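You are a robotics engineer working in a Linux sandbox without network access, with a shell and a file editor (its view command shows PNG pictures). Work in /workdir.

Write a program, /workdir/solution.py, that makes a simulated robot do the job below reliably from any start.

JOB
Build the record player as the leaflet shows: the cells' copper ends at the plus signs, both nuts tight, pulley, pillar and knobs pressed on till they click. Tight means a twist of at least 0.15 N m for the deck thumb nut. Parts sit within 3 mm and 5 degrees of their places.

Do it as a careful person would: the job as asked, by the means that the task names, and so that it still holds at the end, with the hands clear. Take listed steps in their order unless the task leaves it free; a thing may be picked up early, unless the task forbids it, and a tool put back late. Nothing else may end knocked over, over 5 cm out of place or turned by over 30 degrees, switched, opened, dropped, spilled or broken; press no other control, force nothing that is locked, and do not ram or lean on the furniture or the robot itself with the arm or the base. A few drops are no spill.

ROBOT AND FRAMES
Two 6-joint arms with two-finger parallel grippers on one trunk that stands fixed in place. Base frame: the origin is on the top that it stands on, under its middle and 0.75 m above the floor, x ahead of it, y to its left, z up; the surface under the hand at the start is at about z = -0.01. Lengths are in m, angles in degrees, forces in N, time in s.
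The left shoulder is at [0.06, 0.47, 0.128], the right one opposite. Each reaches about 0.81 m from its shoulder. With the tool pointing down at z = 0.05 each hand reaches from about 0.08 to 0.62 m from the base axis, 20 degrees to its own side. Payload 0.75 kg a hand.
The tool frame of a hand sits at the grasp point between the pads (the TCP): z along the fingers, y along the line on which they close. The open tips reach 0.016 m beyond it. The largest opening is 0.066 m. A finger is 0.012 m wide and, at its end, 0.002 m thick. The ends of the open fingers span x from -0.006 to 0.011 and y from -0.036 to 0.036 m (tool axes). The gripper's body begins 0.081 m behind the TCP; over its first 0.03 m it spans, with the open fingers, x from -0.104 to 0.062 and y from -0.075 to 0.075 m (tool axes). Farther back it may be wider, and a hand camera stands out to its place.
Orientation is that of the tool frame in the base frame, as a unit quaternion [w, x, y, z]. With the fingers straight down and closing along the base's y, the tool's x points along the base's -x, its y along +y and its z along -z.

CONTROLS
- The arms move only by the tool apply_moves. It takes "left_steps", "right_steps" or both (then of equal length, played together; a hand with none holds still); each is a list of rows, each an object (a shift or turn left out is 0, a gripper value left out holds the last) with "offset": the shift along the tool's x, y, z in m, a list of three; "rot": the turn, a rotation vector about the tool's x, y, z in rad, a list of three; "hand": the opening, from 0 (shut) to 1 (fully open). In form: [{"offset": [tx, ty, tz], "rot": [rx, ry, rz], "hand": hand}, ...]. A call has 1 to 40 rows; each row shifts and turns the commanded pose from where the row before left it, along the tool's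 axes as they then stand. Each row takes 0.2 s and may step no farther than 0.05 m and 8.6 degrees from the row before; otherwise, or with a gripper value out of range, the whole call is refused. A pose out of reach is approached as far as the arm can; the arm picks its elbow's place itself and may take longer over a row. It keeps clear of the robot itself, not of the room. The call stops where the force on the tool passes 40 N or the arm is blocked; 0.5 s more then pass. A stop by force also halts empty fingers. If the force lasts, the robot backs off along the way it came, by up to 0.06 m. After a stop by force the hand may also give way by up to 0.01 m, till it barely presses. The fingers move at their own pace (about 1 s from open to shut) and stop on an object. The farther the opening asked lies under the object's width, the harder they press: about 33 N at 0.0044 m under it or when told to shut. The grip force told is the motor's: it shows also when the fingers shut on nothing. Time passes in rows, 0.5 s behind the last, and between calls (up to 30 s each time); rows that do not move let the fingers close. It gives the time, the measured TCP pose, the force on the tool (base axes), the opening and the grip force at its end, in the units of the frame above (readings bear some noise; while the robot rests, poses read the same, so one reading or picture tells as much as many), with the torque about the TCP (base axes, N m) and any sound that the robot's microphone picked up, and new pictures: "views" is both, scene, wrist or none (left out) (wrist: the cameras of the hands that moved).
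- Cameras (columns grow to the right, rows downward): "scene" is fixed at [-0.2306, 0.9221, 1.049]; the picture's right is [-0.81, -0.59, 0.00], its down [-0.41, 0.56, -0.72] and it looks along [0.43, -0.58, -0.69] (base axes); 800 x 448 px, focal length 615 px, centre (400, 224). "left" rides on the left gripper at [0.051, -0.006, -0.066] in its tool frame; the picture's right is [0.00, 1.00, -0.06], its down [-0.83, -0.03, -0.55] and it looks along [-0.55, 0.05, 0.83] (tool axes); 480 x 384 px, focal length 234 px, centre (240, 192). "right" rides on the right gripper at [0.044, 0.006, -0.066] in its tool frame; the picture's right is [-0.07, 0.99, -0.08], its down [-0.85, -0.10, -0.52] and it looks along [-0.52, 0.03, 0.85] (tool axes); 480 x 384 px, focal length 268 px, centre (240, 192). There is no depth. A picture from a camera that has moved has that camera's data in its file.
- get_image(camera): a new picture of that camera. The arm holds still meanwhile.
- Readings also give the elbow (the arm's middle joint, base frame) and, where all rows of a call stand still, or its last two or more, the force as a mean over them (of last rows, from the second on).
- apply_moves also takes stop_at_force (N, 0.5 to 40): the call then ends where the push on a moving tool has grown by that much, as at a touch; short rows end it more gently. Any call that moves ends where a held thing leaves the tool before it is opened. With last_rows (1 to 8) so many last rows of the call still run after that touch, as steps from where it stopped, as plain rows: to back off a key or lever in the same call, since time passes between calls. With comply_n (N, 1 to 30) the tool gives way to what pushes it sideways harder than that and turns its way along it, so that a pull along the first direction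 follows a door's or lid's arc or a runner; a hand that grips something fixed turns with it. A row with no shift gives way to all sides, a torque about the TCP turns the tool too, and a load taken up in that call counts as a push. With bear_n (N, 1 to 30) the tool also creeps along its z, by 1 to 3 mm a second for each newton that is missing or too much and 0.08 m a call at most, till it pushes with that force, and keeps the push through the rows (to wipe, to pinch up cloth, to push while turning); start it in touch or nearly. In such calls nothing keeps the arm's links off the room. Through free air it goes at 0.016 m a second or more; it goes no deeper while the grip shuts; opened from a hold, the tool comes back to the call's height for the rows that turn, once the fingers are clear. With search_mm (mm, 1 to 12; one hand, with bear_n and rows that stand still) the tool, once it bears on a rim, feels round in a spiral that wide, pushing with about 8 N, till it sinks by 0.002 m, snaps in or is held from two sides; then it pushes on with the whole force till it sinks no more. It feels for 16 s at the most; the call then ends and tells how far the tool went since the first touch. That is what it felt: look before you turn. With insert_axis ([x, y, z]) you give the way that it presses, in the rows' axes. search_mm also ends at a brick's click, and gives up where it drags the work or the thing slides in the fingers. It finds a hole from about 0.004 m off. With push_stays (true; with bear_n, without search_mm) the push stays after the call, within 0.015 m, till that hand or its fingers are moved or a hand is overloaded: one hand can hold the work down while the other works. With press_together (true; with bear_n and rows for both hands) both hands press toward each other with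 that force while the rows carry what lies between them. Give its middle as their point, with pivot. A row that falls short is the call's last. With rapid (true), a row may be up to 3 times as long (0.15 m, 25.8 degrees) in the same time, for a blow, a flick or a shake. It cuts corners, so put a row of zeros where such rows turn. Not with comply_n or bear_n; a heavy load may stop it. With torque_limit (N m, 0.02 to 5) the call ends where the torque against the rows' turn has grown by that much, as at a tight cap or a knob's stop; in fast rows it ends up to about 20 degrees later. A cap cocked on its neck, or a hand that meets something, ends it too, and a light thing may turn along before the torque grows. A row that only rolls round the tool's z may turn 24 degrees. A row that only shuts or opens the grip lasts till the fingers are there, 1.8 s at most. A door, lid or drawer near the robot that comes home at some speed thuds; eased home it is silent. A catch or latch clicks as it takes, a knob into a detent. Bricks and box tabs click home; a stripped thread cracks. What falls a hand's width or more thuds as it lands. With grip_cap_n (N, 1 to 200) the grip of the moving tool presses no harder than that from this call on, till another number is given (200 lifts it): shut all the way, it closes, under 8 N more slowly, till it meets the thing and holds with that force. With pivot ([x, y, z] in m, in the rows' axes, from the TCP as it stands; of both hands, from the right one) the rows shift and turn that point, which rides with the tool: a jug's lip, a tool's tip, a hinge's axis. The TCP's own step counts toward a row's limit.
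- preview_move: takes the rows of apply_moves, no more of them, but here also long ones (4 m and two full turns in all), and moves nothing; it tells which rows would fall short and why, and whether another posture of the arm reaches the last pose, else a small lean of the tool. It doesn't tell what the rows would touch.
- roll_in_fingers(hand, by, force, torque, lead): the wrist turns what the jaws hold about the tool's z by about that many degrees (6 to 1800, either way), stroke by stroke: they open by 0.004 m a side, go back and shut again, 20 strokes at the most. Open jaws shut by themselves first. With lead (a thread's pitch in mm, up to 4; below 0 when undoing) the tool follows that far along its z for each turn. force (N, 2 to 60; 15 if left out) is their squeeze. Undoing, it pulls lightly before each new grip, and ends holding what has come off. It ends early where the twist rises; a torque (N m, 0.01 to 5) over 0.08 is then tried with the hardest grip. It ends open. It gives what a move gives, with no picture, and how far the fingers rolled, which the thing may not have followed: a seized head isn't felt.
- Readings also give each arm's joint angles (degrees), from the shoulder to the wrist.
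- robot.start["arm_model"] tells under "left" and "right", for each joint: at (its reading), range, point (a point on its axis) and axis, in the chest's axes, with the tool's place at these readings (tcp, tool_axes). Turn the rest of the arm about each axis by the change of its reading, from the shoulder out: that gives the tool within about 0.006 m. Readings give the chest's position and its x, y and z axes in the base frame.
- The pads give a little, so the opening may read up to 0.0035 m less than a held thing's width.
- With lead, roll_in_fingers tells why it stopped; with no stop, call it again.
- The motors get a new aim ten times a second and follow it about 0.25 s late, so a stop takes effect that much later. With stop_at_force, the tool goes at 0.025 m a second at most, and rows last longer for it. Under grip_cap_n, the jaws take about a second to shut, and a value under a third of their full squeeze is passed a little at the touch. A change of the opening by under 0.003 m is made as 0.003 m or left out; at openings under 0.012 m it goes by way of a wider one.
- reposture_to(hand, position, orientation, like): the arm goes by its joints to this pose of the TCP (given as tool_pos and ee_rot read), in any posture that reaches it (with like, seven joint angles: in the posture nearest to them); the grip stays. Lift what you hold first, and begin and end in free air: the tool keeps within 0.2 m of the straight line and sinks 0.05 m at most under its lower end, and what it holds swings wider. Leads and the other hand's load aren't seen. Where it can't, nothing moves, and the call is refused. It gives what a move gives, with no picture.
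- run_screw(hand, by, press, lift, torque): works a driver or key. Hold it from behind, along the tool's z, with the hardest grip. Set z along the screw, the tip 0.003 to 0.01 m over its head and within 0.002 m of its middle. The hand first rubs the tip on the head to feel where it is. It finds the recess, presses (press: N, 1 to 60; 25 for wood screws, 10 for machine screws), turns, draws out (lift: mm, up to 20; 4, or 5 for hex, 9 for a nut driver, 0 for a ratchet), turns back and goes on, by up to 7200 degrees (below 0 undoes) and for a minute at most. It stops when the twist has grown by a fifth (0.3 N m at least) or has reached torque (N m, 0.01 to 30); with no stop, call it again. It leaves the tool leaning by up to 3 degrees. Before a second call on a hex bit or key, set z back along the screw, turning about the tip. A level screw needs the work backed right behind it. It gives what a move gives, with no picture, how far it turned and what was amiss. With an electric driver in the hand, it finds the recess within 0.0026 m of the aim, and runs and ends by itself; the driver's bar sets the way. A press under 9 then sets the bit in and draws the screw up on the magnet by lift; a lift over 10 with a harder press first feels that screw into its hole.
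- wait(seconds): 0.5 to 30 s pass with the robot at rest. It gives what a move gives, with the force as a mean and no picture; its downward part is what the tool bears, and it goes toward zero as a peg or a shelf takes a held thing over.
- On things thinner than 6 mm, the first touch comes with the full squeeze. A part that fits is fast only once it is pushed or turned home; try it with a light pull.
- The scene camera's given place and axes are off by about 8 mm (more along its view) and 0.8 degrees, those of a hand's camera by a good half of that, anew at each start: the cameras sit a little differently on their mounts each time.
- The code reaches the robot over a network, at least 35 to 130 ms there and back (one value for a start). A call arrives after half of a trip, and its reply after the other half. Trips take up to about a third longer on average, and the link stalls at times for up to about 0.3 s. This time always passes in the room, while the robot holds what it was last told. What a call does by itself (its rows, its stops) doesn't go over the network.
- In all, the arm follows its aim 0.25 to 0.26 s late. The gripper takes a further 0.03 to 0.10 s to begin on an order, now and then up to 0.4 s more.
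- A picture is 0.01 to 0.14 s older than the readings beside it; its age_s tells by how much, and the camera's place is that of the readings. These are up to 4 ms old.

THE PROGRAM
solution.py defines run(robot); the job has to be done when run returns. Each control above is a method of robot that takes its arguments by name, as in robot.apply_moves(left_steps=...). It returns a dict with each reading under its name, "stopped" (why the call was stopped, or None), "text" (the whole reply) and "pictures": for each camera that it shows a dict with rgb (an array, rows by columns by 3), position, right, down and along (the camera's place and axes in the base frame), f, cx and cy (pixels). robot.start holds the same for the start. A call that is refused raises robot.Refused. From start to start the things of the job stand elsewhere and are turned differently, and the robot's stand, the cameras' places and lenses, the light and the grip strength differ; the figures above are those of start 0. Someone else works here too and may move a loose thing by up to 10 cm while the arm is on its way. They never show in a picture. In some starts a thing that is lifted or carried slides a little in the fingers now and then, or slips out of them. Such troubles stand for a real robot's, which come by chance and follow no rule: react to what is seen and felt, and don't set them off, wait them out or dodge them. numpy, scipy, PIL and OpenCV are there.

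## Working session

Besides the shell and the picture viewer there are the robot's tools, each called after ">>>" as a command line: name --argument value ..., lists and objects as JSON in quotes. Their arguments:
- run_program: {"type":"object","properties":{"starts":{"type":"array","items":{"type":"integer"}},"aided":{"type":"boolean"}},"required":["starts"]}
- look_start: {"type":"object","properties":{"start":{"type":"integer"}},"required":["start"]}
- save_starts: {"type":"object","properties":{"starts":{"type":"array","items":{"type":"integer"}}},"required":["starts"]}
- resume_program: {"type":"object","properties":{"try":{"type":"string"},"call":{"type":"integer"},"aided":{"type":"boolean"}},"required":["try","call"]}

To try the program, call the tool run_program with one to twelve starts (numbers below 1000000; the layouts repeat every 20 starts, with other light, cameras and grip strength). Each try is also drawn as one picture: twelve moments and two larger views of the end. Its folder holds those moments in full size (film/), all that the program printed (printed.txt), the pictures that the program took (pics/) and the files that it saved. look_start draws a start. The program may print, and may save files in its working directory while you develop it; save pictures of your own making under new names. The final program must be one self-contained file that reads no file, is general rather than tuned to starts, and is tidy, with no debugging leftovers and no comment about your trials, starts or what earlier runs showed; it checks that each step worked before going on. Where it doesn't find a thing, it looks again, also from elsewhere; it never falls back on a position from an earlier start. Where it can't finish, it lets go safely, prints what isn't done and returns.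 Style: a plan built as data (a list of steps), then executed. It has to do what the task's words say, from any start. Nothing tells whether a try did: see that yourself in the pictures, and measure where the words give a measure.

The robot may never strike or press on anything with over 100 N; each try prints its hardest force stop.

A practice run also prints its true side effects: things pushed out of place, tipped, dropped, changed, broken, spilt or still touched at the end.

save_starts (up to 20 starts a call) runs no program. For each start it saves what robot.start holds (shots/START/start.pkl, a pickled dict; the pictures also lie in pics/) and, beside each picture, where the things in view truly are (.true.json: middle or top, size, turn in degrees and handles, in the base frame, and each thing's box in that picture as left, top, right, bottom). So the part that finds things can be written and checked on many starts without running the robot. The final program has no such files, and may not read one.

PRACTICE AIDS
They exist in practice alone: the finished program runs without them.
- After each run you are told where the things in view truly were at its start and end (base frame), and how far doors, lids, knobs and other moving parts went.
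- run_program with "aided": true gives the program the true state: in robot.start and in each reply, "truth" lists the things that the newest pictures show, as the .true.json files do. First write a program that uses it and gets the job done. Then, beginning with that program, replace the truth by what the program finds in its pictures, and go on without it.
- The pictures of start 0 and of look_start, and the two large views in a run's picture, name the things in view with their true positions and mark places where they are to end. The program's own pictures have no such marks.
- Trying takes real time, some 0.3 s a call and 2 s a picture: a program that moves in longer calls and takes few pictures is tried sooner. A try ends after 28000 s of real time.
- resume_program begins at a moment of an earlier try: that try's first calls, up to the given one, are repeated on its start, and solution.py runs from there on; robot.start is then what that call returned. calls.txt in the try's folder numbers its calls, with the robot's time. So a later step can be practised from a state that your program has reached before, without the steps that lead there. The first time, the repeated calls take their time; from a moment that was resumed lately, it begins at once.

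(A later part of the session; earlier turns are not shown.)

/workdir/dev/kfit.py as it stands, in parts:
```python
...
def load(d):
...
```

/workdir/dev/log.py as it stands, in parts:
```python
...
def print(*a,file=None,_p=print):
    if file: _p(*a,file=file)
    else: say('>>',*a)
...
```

```bash
cd /workdir && cat src/40_arm.py src/60_plan.py
```

```text
# ---------------------------------------------------------------------------
# The arms: kinematics, sag and friction, and moves
# ---------------------------------------------------------------------------

UPPER_ARM, UPPER_BEND, FOREARM, WRIST_TO_TCP = 0.30586, 0.19596, 0.3, 0.19977
LONGEST_REACH = 0.593       # with a straighter elbow the readings stray from the truth
JOINT_LOW = np.radians([-170, -100, 30, -120, 12, -171])
JOINT_HIGH = np.radians([170, 67, 160, 120, 123, 171])
STIFFNESS = np.array([70.0, 360, 340, 70, 70, 10])          # N m / rad
FRICTION = np.radians([0.24, 0.2, 0.3, 0.06, 0.07, 0.3])    # the lag of each unloaded joint
FRICTION_PER_LOAD = np.radians([0, 0.06, 0.06, 0, 0, 0])
WIGGLE = 0.65 * DEG         # a roll that makes the motors take up steps too small to be followed alone
TOUCH, FIRM, HARD = 7.0, 30.0, 37.0     # pushes as read (N), of which the joints' friction takes about 3
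FULL_OPENING = 0.066
FINGERTIP = 15.9 * MM       # along the tool's z
PAD_MIDDLE, PAD_HALF = 3.7 * MM, 5.1 * MM       # along the tool's x
BETWEEN_PADS = np.array([PAD_MIDDLE, 0, FINGERTIP - 3 * MM])
DOWN = np.diag([-1.0, 1, -1])


def about(axis, angles):
    """Rotations about a coordinate axis, for an array of angles."""
    i, j = (axis + 1) % 3, (axis + 2) % 3
    out = np.zeros(np.shape(angles) + (3, 3))
    out[..., axis, axis] = 1
    out[..., i, i] = out[..., j, j] = np.cos(angles)
    out[..., j, i] = np.sin(angles)
    out[..., i, j] = -out[..., j, i]
    return out


def leaning(yaw, lean=0.0):
    """Tool axes with the fingers down, the camera looking along yaw and the tips swung that way by lean."""
    return about(2, yaw) @ about(1, -np.asarray(lean)) @ DOWN


class Chain:
    """The nominal kinematics of one arm; joints and poses may come in batches."""

    def __init__(self, shoulder):
        self.shoulder = np.array(shoulder, float)

    def links(self, joints):
        """A point on each joint's axis, the axes, and the tool's pose."""
        q = np.moveaxis(joints, -1, 0)
        waist = about(2, q[0])
        elbow = self.shoulder + UPPER_ARM * (waist @ about(1, q[1] + UPPER_BEND))[..., 2]
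        forearm = waist @ about(1, q[1] + q[2]) @ about(2, q[3])
        wrist = elbow + FOREARM * forearm[..., 2]
        tool = np.zeros(q.shape[1:] + (4, 4)) + np.eye(4)
        tool[..., :3, :3] = forearm @ about(1, q[4]) @ about(2, q[5])
        tool[..., :3, 3] = wrist + WRIST_TO_TCP * tool[..., :3, 2]
        shoulder = self.shoulder + 0 * elbow
        axes = waist[..., 2], waist[..., 1], waist[..., 1], forearm[..., 2], forearm[..., 1], tool[..., :3, 2]
        return np.stack([shoulder, shoulder, elbow, wrist, wrist, wrist], -2), np.stack(axes, -2), tool

    def tool(self, joints):
        return self.links(joints)[2]

    def jacobian(self, joints):
        points, axes, tool = self.links(joints)
        return np.c_[np.cross(axes, tool[:3, 3] - points), axes].T

    def gravity(self, joints, load=0.0):
        """The torque of the arm's own weight and of a load (kg) on each joint."""
        points, axes, tool = self.links(joints)
        shoulder, _, elbow, wrist = points[:4]
        torque = np.zeros(6)
        for kilos, centre, carried_by in ((0.8, shoulder + 0.68 * (elbow - shoulder), 2),
                                          (0.74, elbow + 0.63 * (wrist - elbow), 3),
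                                          (0.8, wrist + tool[:3, :3] @ (-0.012, 0, 0.085), 5), (load, tool[:3, 3], 5)):
            torque[:carried_by] += dot(np.cross(centre - points, -9.81 * kilos * EZ), axes)[:carried_by]
        return torque

    def joints(self, tool):
        """Joint angles for a tool pose; out of reach, the elbow comes out straighter than its limit."""
        x, y, z = np.moveaxis(tool[..., :3, 3] - WRIST_TO_TCP * tool[..., :3, 2] - self.shoulder, -1, 0)
        cosine = (x * x + y * y + z * z - UPPER_ARM ** 2 - FOREARM ** 2) / (2 * UPPER_ARM * FOREARM)
        bend = np.arccos(np.clip(cosine, -1, 1))
        lift = np.arctan2(np.hypot(x, y), z) - np.arctan2(FOREARM * np.sin(bend), UPPER_ARM + FOREARM * np.cos(bend))
        waist = np.arctan2(y, x)
        rest = np.swapaxes(about(2, waist) @ about(1, lift + bend), -1, -2) @ tool[..., :3, :3]
        return np.stack([waist, lift - UPPER_BEND, bend + UPPER_BEND,
                         np.arctan2(rest[..., 1, 2], rest[..., 0, 2]), np.arccos(np.clip(rest[..., 2, 2], -1, 1)),
                         np.arctan2(rest[..., 2, 1], -rest[..., 2, 0])], -1)


class Trouble(Exception):
    """A step did not go as planned; it may be tried again."""


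class Resisted(Trouble):
    """A move was stopped by force or torque."""


class Arm:
    """One arm. Joint angles are the motors' readings; poses are true ones, as far as the arm is calibrated."""

    def __init__(self, robot, name):
        self.robot, self.name = robot, name
        model = robot.start["arm_model"][name]
        self.chain = Chain(np.add(model["point"][1], (0, 0, robot.start["chest position"][2])))
        self.side = np.sign(self.chain.shoulder[1])
        self.zero_error = np.zeros(6)       # true joint angles minus their readings
        self.stand_error = self.wrist_error = np.eye(4)
        self.lag = np.zeros((2, 6))         # what the friction model misses, going down and going up
        self.held = self.hold = self.grip = None    # the part in the fingers, by what, and its pose in the tool frame
        self.clicks, self.pops = 0, []      # how often something clicked home, and where something popped loose
        self.setbacks = []                  # joint angles at which the present step went wrong
        self.read(robot.start)
        self.aim, self.sure_of_aim = self.joints - self.sag(self.joints), False
        shot = robot.start["pictures"][name]
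        axes = Rotation.from_matrix(np.transpose([shot["right"], shot["down"], shot["along"]])).as_matrix()
        self.mount = inverse(self.tool) @ pose(shot["position"], axes)      # the camera in the tool frame

    def call(self, control, **arguments):
        try:
            return getattr(self.robot, control)(**arguments)
        except self.robot.Refused as refusal:
            raise Trouble(f"{control} was refused: {refusal}") from None

    def read(self, reply):
        """Take in a reply; the finely given tool place sharpens the rounded joint angles."""
        value = {key[len(self.name) + 1:]: item for key, item in reply.items() if key.startswith(self.name + "_")}
        self.posture = value["joint angles"]
        rough = np.radians(np.delete(self.posture, 2)) * np.where((1, 0, 0, 1, 0, 1), -self.side, 1)
        tool = self.chain.tool(rough)
        rows = np.vstack([self.chain.jacobian(rough)[:3] / (0.08 * MM), np.eye(6) / (0.03 * DEG)])
        miss = np.r_[(value["tool_pos"] - tool[:3, 3]) / (0.08 * MM), np.zeros(6)]
        self.joints = rough + np.linalg.lstsq(rows, miss, rcond=None)[0]
        self.force = np.array(value.get("mean force", value["ft_force"]), float)
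        self.torque = np.array(value["ft_torque"], float)
        self.opening, self.squeeze = value["grip_width"], value["grip_force"]

    @property
    def tool(self):
        return self.tool_at(self.joints)

    @property
    def twist(self):
        """The torque with which the wrist turns clockwise."""
        return -self.torque @ self.tool[:3, 2]

    def tool_at(self, joints):
        return self.stand_error @ self.chain.tool(joints + self.zero_error) @ self.wrist_error

    def joints_for(self, tool):
        return self.chain.joints(inverse(self.stand_error) @ tool @ inverse(self.wrist_error)) - self.zero_error

    def reaches(self, tool):
        joints = self.joints_for(tool)
        return ((joints > JOINT_LOW) & (joints < JOINT_HIGH)).all(-1)

    def sag(self, joints):
        return self.chain.gravity(joints, self.held.kind.kilos if self.held else 0.0) / STIFFNESS

    def friction(self, joints):
        return FRICTION + FRICTION_PER_LOAD * abs(self.chain.gravity(joints))

    def lead(self, joints, way):
        """How far the aim must lie from these joint angles for each joint to arrive going that way."""
        return way * self.friction(joints) + abs(way) * np.where(way > 0, self.lag[1], self.lag[0]) - self.sag(joints)

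    def send(self, aims, opening=None, rest=0, **options):
        """Lead the motors' aim through these joint angles, one row each unless a step is too long for that."""
        rows, poses, widest = [], [self.chain.tool(self.aim)], (24 if options.get("rapid") else 8) * DEG
        for aim in aims:
            step = to_twist(inverse(poses[-1]) @ self.chain.tool(aim))
            count = int(max(norm(step[:3]) / 0.045, norm(step[3:]) / widest, abs(aim - self.aim).max() / 0.5)) + 1
            poses += list(self.chain.tool(np.linspace(self.aim, aim, count + 1)[1:]))
            self.aim = np.array(aim)
        for before, after in zip(poses, poses[1:]):
            step = to_twist(inverse(before) @ after)
            rows.append({"offset": step[:3].tolist(), "rot": step[3:].tolist()})
        rows += [{} for _ in range(max(rest, not rows))]
        if opening is not None:
            rows[len(aims) // 3]["hand"] = float(np.clip(opening / FULL_OPENING, 0, 1))
        for first in range(0, len(rows), 40):
            reply = self.call("apply_moves", **{self.name + "_steps": rows[first:first + 40]}, **options)
            self.read(reply)
            heard = " ".join(line for line in reply["text"].splitlines() if line.startswith("heard"))
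            self.clicks += "snap" in heard or "click" in heard
            self.pops += [self.tool[:3, 3]] * ("pop" in heard)
            if reply["stopped"] or "out of reach" in reply["text"]:
                self.aim, self.sure_of_aim = self.joints - self.sag(self.joints), False
                reason = reply["stopped"] or f"out of the {self.name} arm's reach"
                raise (Resisted if "force" in reason or "torque" in reason else Trouble)(reason)

    def confirm_aim(self):
        """Rows are relative, so after a stop of either arm the aim is set anew; the hand must be in free air."""
        if not self.sure_of_aim:
            tool = self.chain.tool(self.aim)
            quaternion = np.roll(Rotation.from_matrix(tool[:3, :3]).as_quat(), 1)
            self.read(self.call("reposture_to", hand=self.name, position=tool[:3, 3].tolist(),
                                orientation=quaternion.tolist(), like=list(self.posture)))
            self.sure_of_aim = True

    def aims_along(self, path):
        """Aims that lie ahead of these joint angles by the sag and the friction; and each joint's last run."""
        aims, before, run = [], self.joints, np.zeros(6)
        slack = 0.7 * self.friction(before)
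        idle = np.clip(self.aim - before + self.sag(before), -slack, slack)
        for joints in path:
            step = (joints - before) * (abs(joints - before) > 0.025 * DEG)
            run, before = np.where(step * run < 0, 0, run) + step, before + step
            aims.append(joints + self.lead(joints, np.sign(run)) + idle * (run == 0))
        return np.array(aims), run

    def follow(self, path, **options):
        """Move through free air along joint angles, and learn from where the arm comes to rest."""
        aims, run = self.aims_along(path)
        self.send(aims, **options)
        miss = np.clip(path[-1] - self.joints, -0.5 * DEG, 0.5 * DEG)
        self.lag[(run > 0).astype(int), range(6)] += 0.4 * miss * (abs(run) > 0.3 * DEG) * self.sure_of_aim
        self.lag = np.clip(self.lag, -0.6 * DEG, 0.6 * DEG)

    def nudge(self, aims, force):
        """Three small steps of the aim, with a force to push with on top."""
        push = force @ self.chain.jacobian(self.joints + self.zero_error)[:3] / STIFFNESS
        self.send(aims + push + np.outer((WIGGLE, -WIGGLE, 0), np.eye(6)[5]))

    def creep(self, tool, force=np.zeros(3)):
        """Make for a pose close by, which something may bar."""
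        goal = np.clip(self.joints_for(tool), JOINT_LOW, JOINT_HIGH)
        self.nudge(self.aims_along(self.joints + np.outer((0.4, 0.8, 1.0), goal - self.joints))[0], force)

    def settle(self, tool, tolerance):
        """Creep through free air till the tool is at the pose."""
        beyond = np.zeros(3)
        for _ in range(6):
            self.creep(shifted(tool, beyond))
            miss = (tool - self.tool)[:3, 3]
            if norm(miss / tolerance) < 1:
                break
            beyond += 0.5 * miss

    def advance(self, goal, way, limit=TOUCH):
        """Creep that way, yielding to the sides, till the goal is passed, the push reaches the limit or it clicks.

        Returns the distance that is left.
        """
        push, left, heard, stalled = 0.0, (goal - self.tool)[:3, 3] @ way, self.clicks, False
        while left > 0 and self.clicks == heard:
            if stalled:
                more = np.clip(min(0.8 * (limit + self.force @ way), -self.force @ way), 2.5, 7)
                self.nudge(self.aim, more * way)
                push += more
            else:
                push = max(push - 3, 0)
                self.creep(pose(self.tool[:3, 3] + 2.5 * MM * way, goal[:3, :3]), push * way)
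            before, left = left, (goal - self.tool)[:3, 3] @ way
            stalled = before - left < 0.8 * MM
            if stalled and (-self.force @ way > limit or push >= 1.5 * limit):
                break
        return left

    def go(self, stations, pace=1.0, **options):
        """Move through joint angles at an even pace, easing in and out."""
        corners = [self.joints] + list(stations)
        fine = np.vstack([np.linspace(a, b, 12) for a, b in zip(corners, corners[1:])])
        tools = self.chain.tool(fine)
        turns = Rotation.from_matrix(np.swapaxes(tools[:-1, :3, :3], 1, 2) @ tools[1:, :3, :3]).magnitude()
        shifts = np.diff(tools[:, :3, 3], axis=0) * (1, 1, 2)
        length = np.r_[0, np.cumsum(np.maximum(norm(shifts) / 0.04, turns / (7 * DEG)) + 1e-9)] / pace
        speed = np.r_[0.4, np.ones(int(length[-1])), 0.6, 0.25, 0.08] if length[-1] > 0.1 else np.array([0.7, 0.3])
        marks = np.cumsum(speed) / speed.sum() * length[-1]
        self.follow(np.transpose([np.interp(marks, length, column) for column in fine.T]), **options)

    def slide(self, tool, **options):
        """Move in a straight line to a tool pose."""
        step = to_twist(inverse(self.tool) @ tool)
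        shares = np.linspace(0, 1, 2 + int(norm(step[:3]) / 0.01))[1:]
        stations = [self.joints_for(self.tool @ from_twist(share * step)) for share in shares]
        self.go(np.clip(stations, JOINT_LOW, JOINT_HIGH), **options)

    def fingers(self, opening):
        self.send([], opening=opening, rest=2)

    def shut_on(self, width):
        """Shut the fingers; tells whether they hold something of this width."""
        self.send([], opening=0.0, rest=2)
        if self.opening > width:
            self.send([], rest=3)
        return -4.5 * MM < self.opening - width < 2 * MM

    def picture(self):
        return HandView(self, self.call("get_image", camera=self.name)["pictures"][self.name])


class HandView(View):
    """A hand camera's picture, with the arm's readings at that moment."""

    def __init__(self, arm, shot):
        super().__init__(shot["rgb"], shot["f"], (shot["cx"], shot["cy"]), arm.mount)
        self.arm, self.joints, self.opening = arm, arm.joints, arm.opening
        self.place()

    def place(self):
        """Apply the arm's present calibration, and mask the fingers."""
        self.pose = self.arm.mount
        self.free = np.ones_like(self.free)
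        for side, beam in itertools.product((1, -1), FINGER_BEAMS):
            corners = np.array([(x, side * (self.opening / 2 / MM + y), z)
                                for z, *edges, thick in beam for x in edges for y in (0, thick)]) * MM
            cv2.fillConvexPoly(self.free, cv2.convexHull(np.rint(self.project(corners)).astype(np.int32)), 0)
        self.free = cv2.erode(self.free, np.ones((5, 5)), borderValue=0)
        self.tool = self.arm.tool_at(self.joints)
        self.pose = self.tool @ self.arm.mount


# Cross-sections of a finger's beams and bridge: z, from x, to x, thickness (mm, tool axes).
FINGER_BEAMS = (((15.9, -1.5, 8.8, 0.9), (-5.3, -4.9, 4.7, 8), (-35, -9.6, 0, 16.5), (-62, -15, -5, 19)),
                ((15.9, -1.5, 8.8, 0.9), (-5.3, 4.7, 14.1, 7.5), (-38, 13.5, 22.5, 17.5)),
                ((-38, 13.5, 22.5, 17.5), (-47, 20, 31, 20), (-60, 20, 31, 20)),
                ((-55, -14, 30, 20), (-70, -14, 24, 20)))
# ---------------------------------------------------------------------------
# Planning grips, viewpoints and ways
# ---------------------------------------------------------------------------

PITCHES = np.radians(np.add.outer((-180, -90, 0, 90), (-37, -29, -21, -14, -8, -4, 0, 4, 8, 14, 21, 29, 37, 45))).ravel()
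SPINS = np.radians(np.arange(0, 360, 10))
PLAY = 10 * MM          # how much wider than a part the fingers open
HOVER = 25 * MM
REGRIP_COST = 4.0


def hand_spheres(arm, opening):
    """Spheres that cover the hand with a margin: centre in the tool frame, and radius."""
    rows = [(0, 0, -125, 42), (0, 0, -165, 42), (0, 0, -200, 48), (45, 0, -100, 25), (-50, 0, -112, 28)]
    rows += [(x, y, -122, 33) for x in (-65, -86) for y in (-12, 12)]
    rows += [(x, y, -93, 20) for x in (-13, 18) for y in range(-64, 65, 16)]
    rows += [(*apply(arm.mount, -8 * MM * EZ) / MM, 25)]
    for side, back in itertools.product((1, -1), (88, 74, 58, 44, 33, 24, 16, 10, 5, 0.6)):
        radius = min(0.9 + 0.307 * back, 20) / 2
        for x in np.linspace(-1.5 - 0.17 * back + radius, 8.8 + 0.28 * back - radius, 3):
            rows.append((x, side * (opening / 2 / MM + radius), FINGERTIP / MM - back, radius + 0.6 + 0.06 * back))
    return np.array(rows) * MM


def strain(arm, tools):
    """How awkward each tool pose is for the arm, or how like one that has just failed; infinite out of reach."""
    joints = arm.joints_for(tools)
    elbow, twist, bend, roll = np.moveaxis(np.degrees(joints), -1, 0)[2:]
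    excess = ((56 - elbow) / 12, (42 - elbow) / 4, (elbow - 140) / 15, abs(twist) / 70, (40 - bend) / 15,
              (abs(roll) - 90) / 90)
    cost = sum(np.maximum(term, 0) ** 2 for term in excess)
    cost += sum(1.5 * np.exp(-(norm(joints - failed) / (30 * DEG)) ** 2) for failed in arm.setbacks)
    span, body = ((tools[..., :3, 3] - back * tools[..., :3, 2] - arm.chain.shoulder)[..., :2]
                  for back in (WRIST_TO_TCP, 0.095))
    to_trunk = -arm.chain.shoulder[:2]
    past_trunk = norm(span * np.clip(span @ to_trunk / dot(span, span), 0, 1)[..., None] - to_trunk) > 0.09
    past_shoulder = abs(norm(body) - 0.128 * np.exp(1j * np.maximum(144 - abs(roll), 0) * DEG)) > 0.082
    return np.where(arm.reaches(tools) & past_trunk & past_shoulder, cost, np.inf)


def grips_on(part):
    """Tool poses in the part's frame, by hold, pitch about the closing line and spin about the hold's axis."""
    grips = np.zeros((len(part.kind.holds), len(PITCHES), len(SPINS), 4, 4)) + np.eye(4)
    slant = abs(wrap(4 * PITCHES)) / 4
    for tools, hold in zip(grips, part.kind.holds):
        tools[..., :3, :3] = swing(EZ, hold.axis) @ leaning(SPINS, PITCHES[:, None])
        bites = (hold.bite * part.shape.unit - PAD_HALF * np.sin(slant)) / np.cos(slant)
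        tools[..., :3, 3] = (np.multiply(hold.middle, part.shape.unit) - PAD_MIDDLE * tools[..., :3, 0]
                             - (FINGERTIP - bites)[:, None, None] * tools[..., :3, 2])
    return grips


def tool_costs(scene, arm, tools, opening, things, leave, easy_lean=25 * DEG):
    """The cost of each tool pose among these things; the arm must also reach it shifted by `leave`."""
    lean, roll = angle(tools[..., :3, 2], -EZ), np.arcsin(np.clip(tools[..., 2, 1], -1, 1))
    costs = (strain(arm, tools) + strain(arm, tools + pose(leave) - np.eye(4))) / 2
    costs += np.where(lean < 58 * DEG, (lean / easy_lean) ** 2 + (roll / (15 * DEG)) ** 2, np.inf)
    possible, spheres = np.isfinite(costs), hand_spheres(arm, opening)
    gaps = scene.clearance(tools[possible], spheres, things)
    tight = np.maximum(1 - gaps / (0.6 * MM + 0.5 * spheres[:, 3]), 0).max(1)
    costs[possible] += np.where((gaps > -1.2 * MM - 0.2 * spheres[:, 3]).all(1), 3 * tight ** 3, np.inf)
    return costs


def grip_costs(scene, arm, part, where, leave=0.02 * EZ, easy_lean=25 * DEG):
    """The cost of each grip on the part at this pose."""
    things = scene.all_but(part) + [Thing(part.kind, part.shape, where)]
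    tools = where @ grips_on(part)
    costs = np.full(tools.shape[:3], np.inf)
    for rank, hold in enumerate(part.kind.holds):
        spins = hold.one_way * abs(np.cos(SPINS)) < (0.1 if hold.spare else 0.8)
        costs[rank][:, spins] = (
            tool_costs(scene, arm, tools[rank][:, spins], hold.width * scene.unit + PLAY, things, leave, easy_lean)
            + 30 * hold.one_way * np.cos(SPINS[spins]) ** 2 + 3 * rank + 5 * hold.spare)
    return costs


def cheapest(costs, complaint):
    if not np.isfinite(np.min(costs)):
        raise Trouble(complaint)
    return np.unravel_index(np.argmin(costs), np.shape(costs))


def cheapest_grip(arms, part, costs):
    """The arm, the hold and the grip that cost least."""
    index = cheapest(costs, f"no hand can take the {part.kind.name} as needed")
    return arms[index[0]], part.kind.holds[index[1]], grips_on(part)[index[1:]]


def free_places(scene, part, count=3):
    """Bare, level places between the arms where the part may be set down."""
    radius = norm(part.shape.edges[:, :3] - part.shape.middle).max()
    ground = scene.ground(GRID)
    points, size = GRID + ground[..., None] * EZ, 2 * int((0.8 * radius + 6 * MM) / GRID_STEP) + 1
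    room = np.min([thing.distance(points + 0.03 * EZ) for thing in scene.fixtures + scene.parts if thing is not part], 0)
    uneven = ndimage.maximum_filter(ground, size) - ndimage.minimum_filter(ground, size)
    cost = (norm(GRID - (0.26, 0, 0)) / 0.15 + 4 * ndimage.maximum_filter(scene.clutter, size) + uneven / (2 * MM)
            + ndimage.maximum_filter(np.maximum(0.029 - room, 0), size + 4) / (4 * MM))
    inside_case = abs(ground - scene.case.pose[2, 3] - FLOOR * scene.unit) < 1e-6
    return [points[cell] for cell in peaks(np.exp(-cost) * ~inside_case, 0.06, count)]


def resting_poses(scene, part):
    """Poses in which the part may wait for a new grip."""
    poses = []
    for place, tilt in itertools.product(free_places(scene, part), part.kind.rests):
        for yaw in SPINS[:1] if part.kind.is_round and not tilt else SPINS[::4]:
            rotation = about(2, yaw) @ about(1, tilt * DEG)
            poses.append(resting(part.shape, rotation, place - rotation @ part.shape.middle * (1, 1, 0)))
    return poses


def is_askew(part, where):
    """Whether a part at this pose is too slanted to go straight to its seat."""
    return part.kind is not CELL and abs(wrap(4 * angle(where[:3, 2], EZ))) / 4 > 7 * DEG


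def route(scene, arms, part, seat_costs):
    """The next leg of the part's cheapest way to its seat: arm, hold, grip and the pose to rest at (None for the seat).

    `seat_costs` holds the cost of each grip at the seat, for each arm.
    """
    def any_spin(costs):
        all_round = np.array([part.kind.is_round and not hold.one_way for hold in part.kind.holds])
        return np.where(all_round[:, None, None], costs.min(-1, keepdims=True), costs)

    here = np.array([grip_costs(scene, arm, part, part.pose) for arm in arms])
    options = [(here + any_spin(seat_costs) + 20 * is_askew(part, part.pose), None)]
    if options[0][0].min() > REGRIP_COST + 1:
        poses = resting_poses(scene, part)
        regrips = REGRIP_COST * np.array([1 + is_askew(part, where) for where in poses])
        there = any_spin(np.array([[grip_costs(scene, arm, part, where) for arm in arms] for where in poses]))
        flat = there.reshape(len(poses), -1)
        onward = (flat + any_spin(seat_costs).ravel()).min(1) + regrips
        onward = np.minimum(onward, [((flat + costs).min(1) + onward).min() for costs in flat] + regrips)
        options += [(here + costs + rest, where) for costs, rest, where in zip(there, onward, poses)]
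    costs, where = min(options, key=lambda option: option[0].min())
    return *cheapest_grip(arms, part, costs), where


def viewpoints(scene, arm, points, standoff, count):
    """Tool poses whose camera sees the points from different sides."""
    point = points.mean(0)
    rotations = leaning(SPINS[::2], np.radians([-30, -15, 0, 15, 30, 45])[:, None]).reshape(-1, 3, 3)
    tools = np.array([pose(point - rotation @ (PAD_MIDDLE, 0, standoff), rotation) for rotation in rotations])
    eyes = (tools @ arm.mount)[:, :3, 3]
    cost = strain(arm, tools) + (angle(tools[:, :3, 2], -EZ) / (40 * DEG)) ** 2
    cost[scene.clearance(tools, hand_spheres(arm, FULL_OPENING), scene.parts).min(1) < 8 * MM] = np.inf
    cost += [5 * scene.case.hides([point], eye)[0] for eye in eyes]
    cost -= [8 * scene.outlooks[arm].shows(apply(inverse(tool), points)).mean() for tool in tools]
    chosen, joints = [], arm.joints
    while len(chosen) < count and np.isfinite(cost).any():
        best = np.argmin(cost + 0.25 * abs(arm.joints_for(tools) - joints)[:, 5])
        chosen.append((cost[best], tools[best]))
        cost = cost + 4 * np.exp(-(angle(eyes - point, eyes[best] - point) / (28 * DEG)) ** 2)
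        joints = arm.joints_for(tools[best])
    return chosen


def nearest_reach(arm, tool, reach=LONGEST_REACH):
    """Joint angles for the tool pose, drawn in toward the shoulder as far as the reach needs."""
    wrist = apply(tool, -WRIST_TO_TCP * EZ) - arm.chain.shoulder
    excess = norm(wrist[:2]) - np.sqrt(max(reach ** 2 - wrist[2] ** 2, 0.2 ** 2))
    return np.clip(arm.joints_for(shifted(tool, -max(excess, 0) * unit(wrist * (1, 1, 0)))), JOINT_LOW, JOINT_HIGH)


def climb(arm, joints, height, reach):
    """Stations from these joint angles straight up to a height, and there drawn in to a reach."""
    tool = arm.tool_at(joints)
    rise = max(height - tool[2, 3], 0)
    stations = [nearest_reach(arm, shifted(tool, step * EZ)) for step in np.linspace(0, rise, 2 + int(rise / 0.015))]
    return stations + [nearest_reach(arm, shifted(tool, rise * EZ), reach)]


def way_to(scene, arm, goal):
    """Stations that take the hand and its load up, across and down to these joint angles."""
    spheres = hand_spheres(arm, FULL_OPENING)
    if arm.held:
        points = apply(arm.grip, arm.held.shape.edges[::4, :3])
        spheres = np.vstack([spheres, np.c_[points, np.zeros(len(points))]])
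    lowest, options = min(arm.tool[2, 3], arm.tool_at(goal)[2, 3]), []
    for rise, reach in itertools.product((0, 0.025, 0.05, 0.075, 0.1, 0.13, 0.17), (LONGEST_REACH, 0.52, 0.44)):
        up, down = climb(arm, arm.joints, lowest + rise, reach), climb(arm, goal, lowest + rise, reach)[::-1]
        across = up[-2:] + down[:2]
        tools = arm.tool_at(np.vstack([np.linspace(a, b, n) for a, b, n in zip(across, across[1:], (6, 40, 6))]))
        gap = scene.clearance(tools, spheres, scene.all_but(arm.held)).min()
        options.append((gap - 0.02 * rise, up + down))
        if gap > 18 * MM:
            break
    gap, stations = max(options, key=lambda option: option[0])
    if gap < -4 * MM:
        raise Trouble(f"the {arm.name} hand has no free way")
    return stations
```

```bash
cd /workdir && cat src/70_handle.py
```

```text
# ---------------------------------------------------------------------------
# Looking for parts, taking them up and setting them down
# ---------------------------------------------------------------------------

# Hand poses about an arm's own shoulder: bearing toward the middle, radius, height, roll and lean.
PARKED = (-5, 0.23, 0.24, 0, 0)
SURVEY = ((40, 0.36, 0.22, 0, 10), (62, 0.47, 0.19, -50, 10), (68, 0.44, 0.19, 10, -10), (80, 0.35, 0.21, 25, -10),
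          (85, 0.26, 0.19, -80, -5), (72, 0.22, 0.21, -5, -15), (52, 0.31, 0.19, 110, -5), (35, 0.21, 0.21, 0, -12),
          (22, 0.30, 0.19, -110, -5), (5, 0.23, 0.20, 30, -5), (0, 0.36, 0.21, -15, -5), (5, 0.48, 0.19, 75, -5),
          (12, 0.48, 0.19, -10, -5), (26, 0.40, 0.20, 0, -10), (42, 0.44, 0.20, -110, -10),
          (55, 0.42, 0.20, 115, -10), (50, 0.52, 0.16, 5, 5), (52, 0.36, 0.16, -25, 25))


def posture(arm, bearing, radius, height, roll, lean):
    yaw = -arm.side * bearing * DEG
    place = np.r_[arm.chain.shoulder[:2] + radius * np.array([np.cos(yaw), np.sin(yaw)]), height]
    return arm.chain.joints(pose(place, leaning(yaw - arm.side * roll * DEG, lean * DEG)))


class Handler:
    """Both arms and the scene; one arm works at a time."""

    def __init__(self, robot):
        self.arms = [Arm(robot, name) for name in HANDS]
        self.scene = None
        for arm in self.arms:
            arm.confirm_aim()

    def survey(self):
        """Pictures of the whole workplace, from well above it."""
        views = []
        for arm in self.arms:
            self.park(arm)
        for arm in self.arms:
            for station in SURVEY:
                arm.go([posture(arm, *station)], opening=FULL_OPENING, rest=1)
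                views.append(arm.picture())
            self.park(arm)
        return views

    def park(self, arm):
        goal = posture(arm, *PARKED)
        if abs(goal - arm.joints).max() > 3 * DEG:
            arm.go(way_to(self.scene, arm, goal) if self.scene else [goal])

    def travel(self, arm, tool, **options):
        for other in self.arms:
            if other is not arm:
                self.park(other)
                other.sure_of_aim = False
        arm.go(way_to(self.scene, arm, nearest_reach(arm, tool)), rest=1, **options)
        arm.confirm_aim()

    def look_at(self, points, standoff, count):
        """Pictures of the points from several sides, by the arm that is better placed."""
        options = [(viewpoints(self.scene, arm, points, standoff, count), arm) for arm in self.arms if not arm.held]
        chosen, arm = min(options, key=lambda option: sum(cost - 50 for cost, _ in option[0])
                          + 4 * norm(option[1].tool[:3, 3] - points.mean(0)))
        views = []
        for _, tool in chosen:
            self.travel(arm, tool, opening=FULL_OPENING)
            views.append(arm.picture())
        if not views:
            raise Trouble("no hand camera gets near enough")
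        return views

    def inspect(self, part, expected=lambda: ()):
        """Measure how a part lies; if it is not there any more, look for it."""
        scene, size = self.scene, norm(np.ptp(part.shape.edges[:, :3], axis=0))
        for _ in range(3):
            sides = 4 if part.kind is KNOB and part.pose[2, 2] < 0.9 else 2
            views = self.look_at(part.corners, min(0.055 + 0.4 * size, 0.15), sides)
            if part.kind not in OUTLINES and scene.plate.distance(part.middle[None])[0] < 0.035:
                scene.sight(scene.plate, views)
            if scene.measure(part, views, expected()):
                return
            self.seek(part)
        raise Trouble(f"the {part.kind.name} cannot be made out")

    def seek(self, part):
        """Find a part again: first round its last place, then everywhere."""
        scene, last = self.scene, part.middle
        last[2] = scene.ground(last)
        views = self.look_at(last + 0.06 * CROSS, 0.17, 4)
        if not scene.find_again(part, views, last, 0.16) and not scene.find_again(part, views + self.survey()):
            raise Trouble(f"the {part.kind.name} is lost")

    def follow_up(self, arm, part, height_doubt=0.5):
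        """Correct the place of a part under the open hand, as that hand sees it."""
        trust = trusting(part.pose, np.multiply((1.2, 1.2, height_doubt), MM), np.radians([0.3, 0.3, 2]))
        fit = fit_shape(part.shape, [arm.picture()], part.pose, trust, (7, 5, 3, 2),
                        self.scene.around(part.middle, part))
        if fit.support < (0.2 if part.kind is TONE_ARM else 0.35):
            raise Trouble(f"the {part.kind.name} is not where it was")
        part.pose = fit.pose

    def hover(self, arm, part, hold, grip):
        self.travel(arm, shifted(part.pose @ grip, HOVER * EZ), opening=hold.width * self.scene.unit + PLAY)
        self.follow_up(arm, part)

    def pick(self, arm, part, hold, grip):
        self.hover(arm, part, hold, grip)
        arm.slide(shifted(part.pose @ grip, 10 * MM * EZ), pace=0.4)
        arm.creep(shifted(part.pose @ grip, 4 * MM * EZ))
        arm.settle(part.pose @ grip, np.multiply((1.8, 1.8, 1.2), MM))
        if not arm.shut_on(hold.width * self.scene.unit):
            raise Trouble(f"the fingers missed the {part.kind.name}")
        arm.held, arm.hold, arm.grip = part, hold, inverse(arm.tool) @ part.pose
        arm.grip[1, 3] -= apply(arm.grip, np.multiply(hold.middle, self.scene.unit))[1]

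    def has_lost(self, arm):
        return arm.opening < arm.hold.width * self.scene.unit - 4.5 * MM

    def check_grip(self, arm, view):
        """Measure how the part sits in the fingers, where it may have slid."""
        if self.has_lost(arm):
            raise Trouble(f"the {arm.held.kind.name} has slipped out")

        def fit_from(start, shift, spin):
            trust = trusting(arm.grip, np.multiply(shift, MM), np.radians(spin))
            return fit_shape(arm.held.shape, views, start, trust, (5, 4, 3, 2))

        views, across = [view.seen_from(view.tool)], unit(np.cross(EY, BETWEEN_PADS - arm.mount[:3, 3]))
        steady = fit_from(arm.grip, (1, 0.2, 0.3), (0.5, 1, 0.5))
        fits = [fit_from(shifted(arm.grip, slide * MM * across), (2, 0.2, 2), (0.5, 3, 0.5))
                for slide in (-7, -4.5, -2, 2, 4.5, 7)]
        fits = [fit for fit in fits if abs((fit.pose - arm.grip)[:3, 3] @ across) > 1.5 * MM]
        if not arm.held.kind.is_round:
            fits += [fit_from(turned(arm.grip, turn(axis * spin * DEG), BETWEEN_PADS), (2, 0.2, 1), (0.5, 3, 3))
                     for axis in (EY, EZ) for spin in (-10, -6, -3, 3, 6, 10)]
        arm.grip = max([steady] + fits, key=lambda fit: fit.support + 0.1 * (fit is steady)).pose

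    def best_turn(self, arm, poses, leave, easy_lean=25 * DEG):
        """Of these poses for the held part, and all their turns if it is round, the one that suits the arm best."""
        part = arm.held
        poses = np.array([where @ pose(rotation=spin) for where in poses
                          for spin in about(2, SPINS if part.kind.is_round else SPINS[:1])])
        costs = tool_costs(self.scene, arm, poses @ inverse(arm.grip), arm.opening + PLAY, self.scene.all_but(part),
                           leave, easy_lean)
        return poses[cheapest(costs, f"the hand cannot bring the {part.kind.name} there")]

    def let_go(self, arm, leave=0.02 * EZ):
        """Take the strain off the part, open the fingers and draw back."""
        arm.held.pose = arm.tool @ arm.grip
        arm.held = None
        arm.creep(arm.tool)
        arm.fingers(arm.hold.width * self.scene.unit + PLAY)
        arm.slide(shifted(arm.tool, leave), pace=0.4)

    def put_down(self, arm, where):
        where = self.best_turn(arm, [where], 0.012 * EZ)
        self.travel(arm, shifted(where @ inverse(arm.grip), HOVER * EZ))
        self.check_grip(arm, arm.picture())
        arm.slide(shifted(where @ inverse(arm.grip), 4 * MM * EZ), pace=0.4)
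        arm.advance(shifted(where @ inverse(arm.grip), -5 * MM * EZ), -EZ)
        self.let_go(arm)

    def free_hands(self):
        """After trouble: put back what a hand still carries, and let go of anything else."""
        for arm in self.arms:
            if arm.held and self.has_lost(arm):
                part, where, arm.held = arm.held, arm.tool @ arm.grip, None
                part.pose = resting(part.shape, where[:3, :3], np.r_[where[:2, 3], self.scene.ground(where[:3, 3])])
            if arm.held:
                self.put_down(arm, arm.held.pose)
            elif arm.squeeze > 3:
                arm.fingers(arm.opening + PLAY)
```

```bash
cd /workdir && cat src/80_steps.py
```

```text
# ---------------------------------------------------------------------------
# The plan, and how its steps are carried out
# ---------------------------------------------------------------------------

@dataclass(frozen=True, eq=False)
class Joint:
    """How a part goes into its seat."""
    touch: float        # the push with which it is felt in (N)
    push: float         # the push with which it is seated (N)
    beyond: float       # how far past a contact the hand may aim


LOOSE, THREAD = Joint(TOUCH, TOUCH, 4 * MM), Joint(TOUCH, TOUCH, 4 * MM)
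SNUG, CLICK = Joint(TOUCH, 2 * TOUCH, 1.5 * MM), Joint(TOUCH, FIRM, 4 * MM)
SIDEWAYS = Joint(0, 0, 1.5 * MM)


@dataclass(frozen=True)
class Step:
    what: str
    kind: Kind
    base: Kind                  # what it goes on
    seat: tuple                 # where its origin ends, in the base's frame (mm)
    depth: float                # how far it goes from its first touch to its seat (mm)
    entry: float                # how far it must sink under a light touch to count as having found its way in
    fit: Joint
    axis: tuple = (0, 0, 1)     # the part's z in the base's frame
    out: tuple = (0, 0, 1)      # the side from which it comes


PLAN = [
    Step("speaker in its ring", SPEAKER, CASE, (*SPEAKER_AXIS, FLOOR), 6, 3, LOOSE),
    Step("motor in its ring", MOTOR, CASE, (*MOTOR_AXIS, FLOOR), 8, 4.5, LOOSE),
    Step("first cell, copper end at the plus sign", CELL, CASE, (*HOLDERS[0], 22.3), 11, 0, SNUG, (1, 0, 0)),
    Step("second cell, copper end at the plus sign", CELL, CASE, (*HOLDERS[1], 22.3), 11, 0, SNUG, (1, 0, 0)),
    Step("deck over the studs", DECK, CASE, (0, 0, DECK_TOP), 16.5, 11, LOOSE),
    Step("first nut tight", NUT, DECK, (*STUDS[0], 0), 12.2, 4.5, THREAD),
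    Step("second nut tight", NUT, DECK, (*STUDS[1], 0), 12.2, 4.5, THREAD),
    Step("pillar pressed in", PILLAR, DECK, (*PILLAR_AXIS, -10), 10, 3, CLICK),
    Step("pulley pressed on", PULLEY, MOTOR, (0, 0, 44), 9, 3, CLICK),
    Step("first knob pressed on", KNOB, DECK, (*KNOB_SHAFTS[0], 3), 9, 3, CLICK),
    Step("second knob pressed on", KNOB, DECK, (*KNOB_SHAFTS[1], 3), 9, 3, CLICK),
    Step("idler on its pin", IDLER, DECK, (*IDLER_AXIS, 5), 9.5, 5, LOOSE),
    Step("platter on its boss", PLATTER, DECK, (*PLATTER_AXIS, 5.4), 10, 6, LOOSE),
    Step("tone arm on the pillar and in its rest", TONE_ARM, DECK, (*PILLAR_AXIS, 16.2), 14, 4.5, LOOSE,
         (0, -0.02, 1)),
    Step("counterweight on the tone arm", WEIGHT, TONE_ARM, (0, 16, TUBE_HEIGHT), 18.4, 8, SIDEWAYS,
         (0, 1, 0), (0, 1, 0)),
]

PITCH = 1.0 * MM        # of the studs' thread
TIGHT = 0.15            # N m
IDLE_TWIST = 0.12       # what the wrist's own friction adds to a twist, till it is measured


def rolled(tool, roll):
    """The tool turned about the line from the wrist to the point between the pads."""
    return tool @ turned(np.eye(4), turn(unit(BETWEEN_PADS + WRIST_TO_TCP * EZ) * roll), BETWEEN_PADS)


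class Builder(Handler):

    def __init__(self, robot):
        super().__init__(robot)
        self.done = {}      # each part that is home, and its step

    def find_kit(self, plan):
        views = self.survey()
        self.scene = Scene(self.arms, views)
        self.scene.discover([step.kind for step in plan if step.kind is not DECK] + [STAND], views)

    def base(self, step):
        return next(part for part in self.scene.built if part.kind is step.base)

    def way_out(self, step):
        return self.base(step).pose[:3, :3] @ step.out

    def seats(self, step, part):
        """The poses at which the part may end."""
        seat = self.base(step).pose @ pose(np.multiply(step.seat, self.scene.unit), swing(EZ, step.axis))
        return [seat, upside_down(part.shape, seat)] if step.kind.two_way else [seat]

    def way_left(self, step, part, where):
        return apply(where - self.seats(step, part)[0], part.shape.middle) @ self.way_out(step)

    def near_seat(self, step, part):
        """Poses on the way into the seat, if the part is thought to be about there."""
        poses = [shifted(self.seats(step, part)[0], rise * MM * self.way_out(step))
                 for rise in np.arange(0, step.depth, 3.5)]
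        return poses if norm(apply(poses[0], part.shape.middle) - part.middle) < 0.04 else []

    def rise(self, step, part):
        """How far the part stands out of its seat; None unless it is squarely on its way in."""
        seat, out = max(self.seats(step, part), key=lambda seat: seat[:3, 2] @ part.pose[:3, 2]), self.way_out(step)
        if part.kind.is_round:
            seat = pose(seat[:3, 3], swing(part.pose[:3, 2], seat[:3, 2]) @ part.pose[:3, :3])
        offsets = apply(part.pose - seat, part.shape.edges[:, :3])
        along = offsets @ out
        square = norm(offsets - np.outer(along, out)).max() < 5 * MM and np.ptp(along) < 5 * MM
        return along.mean() if square and -4 * MM < along.mean() < (step.depth - 1) * self.scene.unit else None

    def choose(self, step):
        scene = self.scene
        loose = [part for part in scene.parts if part.kind is step.kind and part not in scene.built]
        loose = loose or scene.discover([step.kind], self.survey())
        if not loose:
            raise Trouble(f"no {step.kind.name} was found")
        return min(loose, key=lambda part: norm(part.middle - self.seats(step, part)[0][:3, 3]))

    def carry_out(self, step):
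        """Look at the part and do what it needs next, till it is seen or felt to be home."""
        scene, part = self.scene, self.choose(step)
        finish = {SNUG: self.tamp, CLICK: self.tamp, THREAD: self.screw_down}.get(step.fit, self.push_home)
        troubles = 0
        for _ in range(14):
            try:
                if troubles >= 2:
                    troubles = 0
                    self.seek(part)
                self.inspect(part, lambda: self.near_seat(step, part))
                rise = self.rise(step, part)
                if rise is None:
                    home = self.bring(step, part)
                else:
                    home = step.fit not in (CLICK, THREAD) and rise < 1.8 * MM or finish(step, part)
                if home:
                    part.pose = self.seats(step, part)[0]
                    scene.built.append(part)
                    self.done[part] = step
                    for arm in self.arms:
                        arm.setbacks.clear()
                    return
            except Trouble as trouble:
                print(f"{step.what}: {trouble}; looking again")
                troubles += 1
                for arm in self.arms:
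                    arm.setbacks.append(arm.joints)
                self.free_hands()
                self.inspect(scene.plate)
        raise Trouble(f"the {step.kind.name} would not go home")

    def mend(self):
        """Press home again whatever was heard to pop loose."""
        clicked = [part for part, step in self.done.items() if step.fit is CLICK]
        places = [arm.pops.pop() for arm in self.arms for _ in list(arm.pops)]
        for part in {min(clicked, key=lambda part: norm(part.middle - place)) for place in places if clicked}:
            self.inspect(self.scene.plate)
            if not any(self.tamp(self.done[part], part) for _ in range(2)):
                print(f"The {part.kind.name} was pressed again, but did not click.")

    def bring(self, step, part):
        """Take the part one leg of its way: to its seat, or to a place for a new grip. Tells whether it clicked."""
        scene, leave = self.scene, (step.depth + 3) * MM * self.way_out(step)
        easy_lean = (10 if step.fit is THREAD else 25) * DEG
        costs = np.min([[grip_costs(scene, arm, part, seat, leave, easy_lean) for arm in self.arms]
                        for seat in self.seats(step, part)], 0)
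        costs[:, [hold.spare for hold in part.kind.holds]] = np.inf
        arm, hold, grip, rest = route(scene, self.arms, part, costs)
        self.pick(arm, part, hold, grip)
        if rest is not None:
            return self.put_down(arm, rest)
        self.insert(arm, step, self.best_turn(arm, self.seats(step, part), leave, easy_lean))
        return self.press(arm, step)

    def insert(self, arm, step, seat):
        """Bring the held part before its seat, line it up by sight and feel it in."""
        scene, base, out = self.scene, self.base(step), self.way_out(step)
        seat = inverse(base.pose) @ shifted(seat, step.depth * scene.unit * out)

        def mouth(gap=0.0):
            return shifted(base.pose @ seat @ inverse(arm.grip), gap * out)

        self.travel(arm, shifted(mouth(5 * MM), 0.03 * EZ))
        for spread in (None, 1.0 * MM, 1.4 * MM, 2.0 * MM):
            view = arm.picture()
            self.check_grip(arm, view)
            if not scene.sight(scene.plate, [view]) and step.kind not in (DECK, PLATTER) and not spread:
                raise Trouble("the case is not where it was")
            if base is not scene.plate:
                scene.sight(base, [view])
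            if spread:
                arm.slide(mouth(3 * MM), pace=0.4)
                if self.feel_in(arm, mouth(), step, spread):
                    return
            arm.slide(mouth(7 * MM), pace=0.4, rest=1)
        raise Trouble(f"the {step.kind.name} did not find its seat")

    def feel_in(self, arm, mouth, step, spread):
        """Try the likeliest places round the mouth; tells whether the part sank in."""
        way = -self.way_out(step)
        across = swing(EZ, way)[:, :2]
        spots = np.array(list(itertools.product(np.arange(-20, 21) * 0.25 * MM, repeat=2)))
        chance, drift = np.exp(-0.5 * (norm(spots) / spread) ** 2), np.zeros(2)
        for _ in range(8):
            spot = spots[chance.argmax()]
            line = shifted(mouth, across @ (spot - drift))
            arm.settle(shifted(line, -2.5 * MM * way), 2 * MM)
            arm.creep(line)
            landed = (arm.tool - mouth)[:3, 3] @ across
            arm.creep(shifted(line, step.fit.beyond * way))
            if arm.advance(shifted(mouth, step.entry * MM * way), way, step.fit.touch) <= 0:
                return True
            drift = np.clip(drift + 0.3 * (landed - spot), -1.5 * MM, 1.5 * MM)
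            for tried in (landed, (arm.tool - mouth)[:3, 3] @ across):
                chance *= 1 - 0.6 * np.exp(-2 * (norm(spots - tried) / spread) ** 2)
        return False

    def bear_on(self, arm, goal, way, limit):
        """Push that way, as far as the goal or as hard as the limit; tells whether it clicked."""
        heard = arm.clicks
        with suppress(Resisted):
            arm.advance(goal, way, limit)
        return arm.clicks > heard

    def press(self, arm, step):
        """Push the held part home and let go; tells whether a part that should click did."""
        way, left = -self.way_out(step), self.way_left(step, arm.held, arm.tool @ arm.grip)
        clicked = self.bear_on(arm, shifted(arm.tool, (left + step.fit.beyond) * way), way, step.fit.push)
        self.let_go(arm)
        return clicked and step.fit is CLICK

    def grip_in_place(self, part, easy_lean):
        return cheapest_grip(self.arms, part, [grip_costs(self.scene, arm, part, part.pose, easy_lean=easy_lean * DEG)
                                               for arm in self.arms])

    def push_home(self, step, part):
        arm, hold, grip = self.grip_in_place(part, 25)
        self.pick(arm, part, hold, grip)
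        return self.press(arm, step)

    def tamp(self, step, part):
        """Press on the part with a fingertip on each side of its middle; tells whether it clicked as it should."""
        def touching(rotation, gap=0.0):
            lowest = PAD_MIDDLE - 0.9 * PAD_HALF * np.clip(rotation[2, 0] / (4 * DEG), -1, 1) * abs(part.pose[2, 2])
            return pose(part.middle + (top + gap) * EZ - rotation @ (lowest, 0, FINGERTIP), rotation)

        scene, heights = self.scene, np.arange(0, 40, 0.25) * MM
        opening = 0.45 * part.kind.holds[0].width * scene.unit
        column = part.middle + opening / 2 * scene.plate.pose[:3, 0] + np.outer(heights, EZ)
        top = max(heights[thing.distance(column) < 0].max(initial=0) for thing in [part] + scene.built)
        rotations = leaning(SPINS, PITCHES[abs(PITCHES) < 40 * DEG, None]).reshape(-1, 3, 3)
        tools = np.array([touching(rotation, 3 * MM) for rotation in rotations])
        costs = [tool_costs(scene, arm, tools, opening, scene.all_but(part), HOVER * EZ, 8 * DEG)
                 + 20 * (rotations[:, :, 0] @ part.pose[:3, 2]) ** 2 for arm in self.arms]
        hand, index = cheapest(costs, f"no hand can press on the {part.kind.name}")
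        arm, rotation = self.arms[hand], rotations[index]
        self.travel(arm, touching(rotation, 15 * MM), opening=0.045)
        if part in scene.built:
            scene.sight(scene.plate, [arm.picture()])
        else:
            self.follow_up(arm, part)
        arm.fingers(opening)
        arm.slide(touching(rotation, 5 * MM), pace=0.4)
        arm.settle(touching(rotation, 2.5 * MM), np.multiply((1, 1, 3), MM))
        goal = touching(rotation, -self.way_left(step, part, part.pose) - step.fit.beyond)
        clicked = self.bear_on(arm, goal, -EZ, HARD if step.fit is CLICK else FIRM)
        arm.slide(shifted(arm.tool, HOVER * EZ), pace=0.4)
        return clicked and step.fit is CLICK

    def stroke(self, arm, centre):
        """Tool poses of the longest free clockwise turn with this point between the pads."""
        wrist, pads = apply(arm.tool, -WRIST_TO_TCP * EZ), apply(arm.tool, BETWEEN_PADS)
        tool = shifted(turned(arm.tool, swing(pads - wrist, centre - wrist), pads), centre - pads)
        rolls = np.radians(np.arange(-160, 161, 20)) - arm.joints[5]
        tools = np.array([rolled(tool, roll) for roll in rolls])
        gaps = self.scene.clearance(tools, hand_spheres(arm, FULL_OPENING), []).min(1)
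        nearest = abs(rolls).argmin()
        spans = ndimage.label(gaps >= min(gaps[nearest], 5 * MM))[0]
        return tools[spans == spans[nearest]]

    def take_nut(self, arm, nut, width):
        """Turn the open hand back and grip the nut; returns the tool poses of the next stroke."""
        path = arm.joints_for(self.stroke(arm, nut.middle + 2 * MM * EZ))
        arm.follow(path[path[:, 5] < max(arm.joints[5], path[0, 5] + DEG)][::-1], rapid=True, rest=1)
        self.follow_up(arm, nut, 0.2)
        tools = self.stroke(arm, nut.middle + MM * EZ)
        arm.settle(tools[0], 1.5 * MM)
        if not arm.shut_on(width):
            raise Trouble("the fingers missed the nut")
        return tools

    def screw_down(self, step, nut):
        """Run the nut down stroke by stroke, and tighten it; tells whether it is tight."""
        arm, hold, grip = self.grip_in_place(nut, 4)
        self.hover(arm, nut, hold, grip)
        arm.slide(shifted(nut.pose @ grip, 2 * MM * EZ), pace=0.4)
        width, idle_twists, twist, wanted = hold.width * self.scene.unit, [IDLE_TWIST], 0.0, 1.6 * TIGHT
        for _ in range(16):
            tools = self.take_nut(arm, nut, width)
            left, start = max(self.way_left(step, nut, nut.pose), 0), arm.joints[5]
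            tools[:, 2, 3] -= np.linspace(0, min(left, PITCH * len(tools) / 18), len(tools))
            if left > 2 * PITCH and twist < TIGHT / 2 and self.runs_free(arm, tools, np.median(idle_twists)):
                idle_twists.append(arm.twist)
            else:
                twist = self.tighten(arm, nut, arm.joints_for(tools[-1])[5], np.median(idle_twists))
                wanted = max(wanted - 0.15 * TIGHT * (twist > TIGHT / 2), 1.1 * TIGHT)
            nut.pose = shifted(nut.pose, -min(PITCH * (arm.joints[5] - start) / (2 * np.pi), left) * EZ)
            arm.creep(arm.tool)
            arm.fingers(width + PLAY)
            if twist > wanted:
                break
        arm.slide(shifted(arm.tool, HOVER * EZ), pace=0.4)
        self.inspect(self.scene.plate)
        return twist > wanted and self.way_left(step, nut, nut.pose) < 2.5 * MM

    def runs_free(self, arm, tools, idle_twist):
        """Make a quick stroke; tells whether nothing resisted."""
        try:
            arm.follow(arm.joints_for(tools), rapid=True, torque_limit=0.06)
        except Resisted:
            return False
        return arm.twist < idle_twist + TIGHT / 2

    def tighten(self, arm, nut, last_roll, idle_twist):
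        """Turn on step by step, finely where the nut may be down, while the pads stay on it; returns its twist."""
        twists, fine_steps = [0.0, 0.0], 0
        while fine_steps < 18 and np.mean(sorted(twists)[-2:]) < 1.7 * TIGHT and arm.aim[5] < last_roll:
            fine_steps = fine_steps + 1 if len(twists) < 6 or max(twists[-6:]) > TIGHT / 2 else 0
            roll = (2.5 if fine_steps else 6) * DEG
            aim = shifted(rolled(arm.chain.tool(arm.aim), roll), -PITCH * roll / (2 * np.pi) * EZ)
            arm.send([arm.chain.joints(aim)])
            twists.append(arm.twist - idle_twist)
            if abs(apply(inverse(arm.tool), nut.middle)[0] - PAD_MIDDLE) > 0.6 * PAD_HALF:
                break
        return np.mean(sorted(twists)[-2:])


def run(robot):
    builder, left = Builder(robot), list(PLAN)
    try:
        builder.find_kit(PLAN)
        while left:
            builder.carry_out(left[0])
            builder.mend()
            print("Done:", left.pop(0).what)
    except Trouble as trouble:
        print(f"Gave up: {trouble}. Not done:", "; ".join(step.what for step in left))
    with suppress(Trouble):
        builder.free_hands()
    for arm in builder.arms:
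        with suppress(Trouble):
            builder.park(arm)
```

```bash
cd /workdir && cat body.py; python3 - <<'E'
import pickle, collections, re
d=pickle.load(open('runs/026_start29/prev.pkl','rb'))
print(len(d))
c=collections.Counter(re.sub(r'[-\d.]+','#',t) for o,q,t in d)
for k,v in c.most_common(12): print(v,k[:600]); print()
print(d[0])
E
```

```text
def run(robot):
    b=Builder(robot); arm=b.arms[1]; rng=np.random.default_rng(0); out=[]
    for opening in (0.066,0.032):
        arm.go([posture(arm,30,0.26,0.12,0,0)],opening=opening,rest=3)
        here=arm.chain.tool(arm.aim)
        for k in range(700):
            q=np.radians([rng.uniform(0,100),rng.uniform(-45,15),rng.uniform(125,160),rng.normal()*10,rng.uniform(45,110),rng.uniform(-170,170)])
            t=arm.chain.tool(q); r=norm((t[:3,3]-arm.chain.shoulder)[:2])
            if not (.1<r<.21 and .005<t[2,3]<.2 and angle(t[:3,2],-EZ)<50*DEG): continue
            P=arm.chain.tool(np.vstack([np.linspace(arm.aim,np.r_[arm.aim[:5],q[5]],4),np.linspace(np.r_[arm.aim[:5],q[5]],q,4)[1:]]))
            rows=[dict(offset=s[:3].tolist(),rot=s[3:].tolist()) for s in (to_twist(inverse(a)@c) for a,c in zip(P,P[1:]))]
            rep=robot.preview_move(right_steps=rows); out.append((opening,q,rep['text']))
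    pickle.dump(out,open('prev.pkl','wb')); print(len(out),rep.keys())
491
395 every row is in reach

65 right hand would fall short: row # (row #: the arm would meet the robot's body; short by # m and # degrees; no clear posture reaches the last pose from here)

30 right hand would fall short: row # (row #: the arm would meet the robot's body; short by # m and # degrees; no clear posture reaches the last pose from here; it does with the tool turned by [#, #, #] degrees about the base axes)

1 right hand would fall short: row #, # (row #: the arm would meet the robot's body; short by # m and # degrees; no clear posture reaches the last pose from here)

(0.066, array([ 1.11170787, -0.50287818,  2.20669087,  0.01830852,  1.70802398,
        2.4493409 ]), 'every row is in reach')
```

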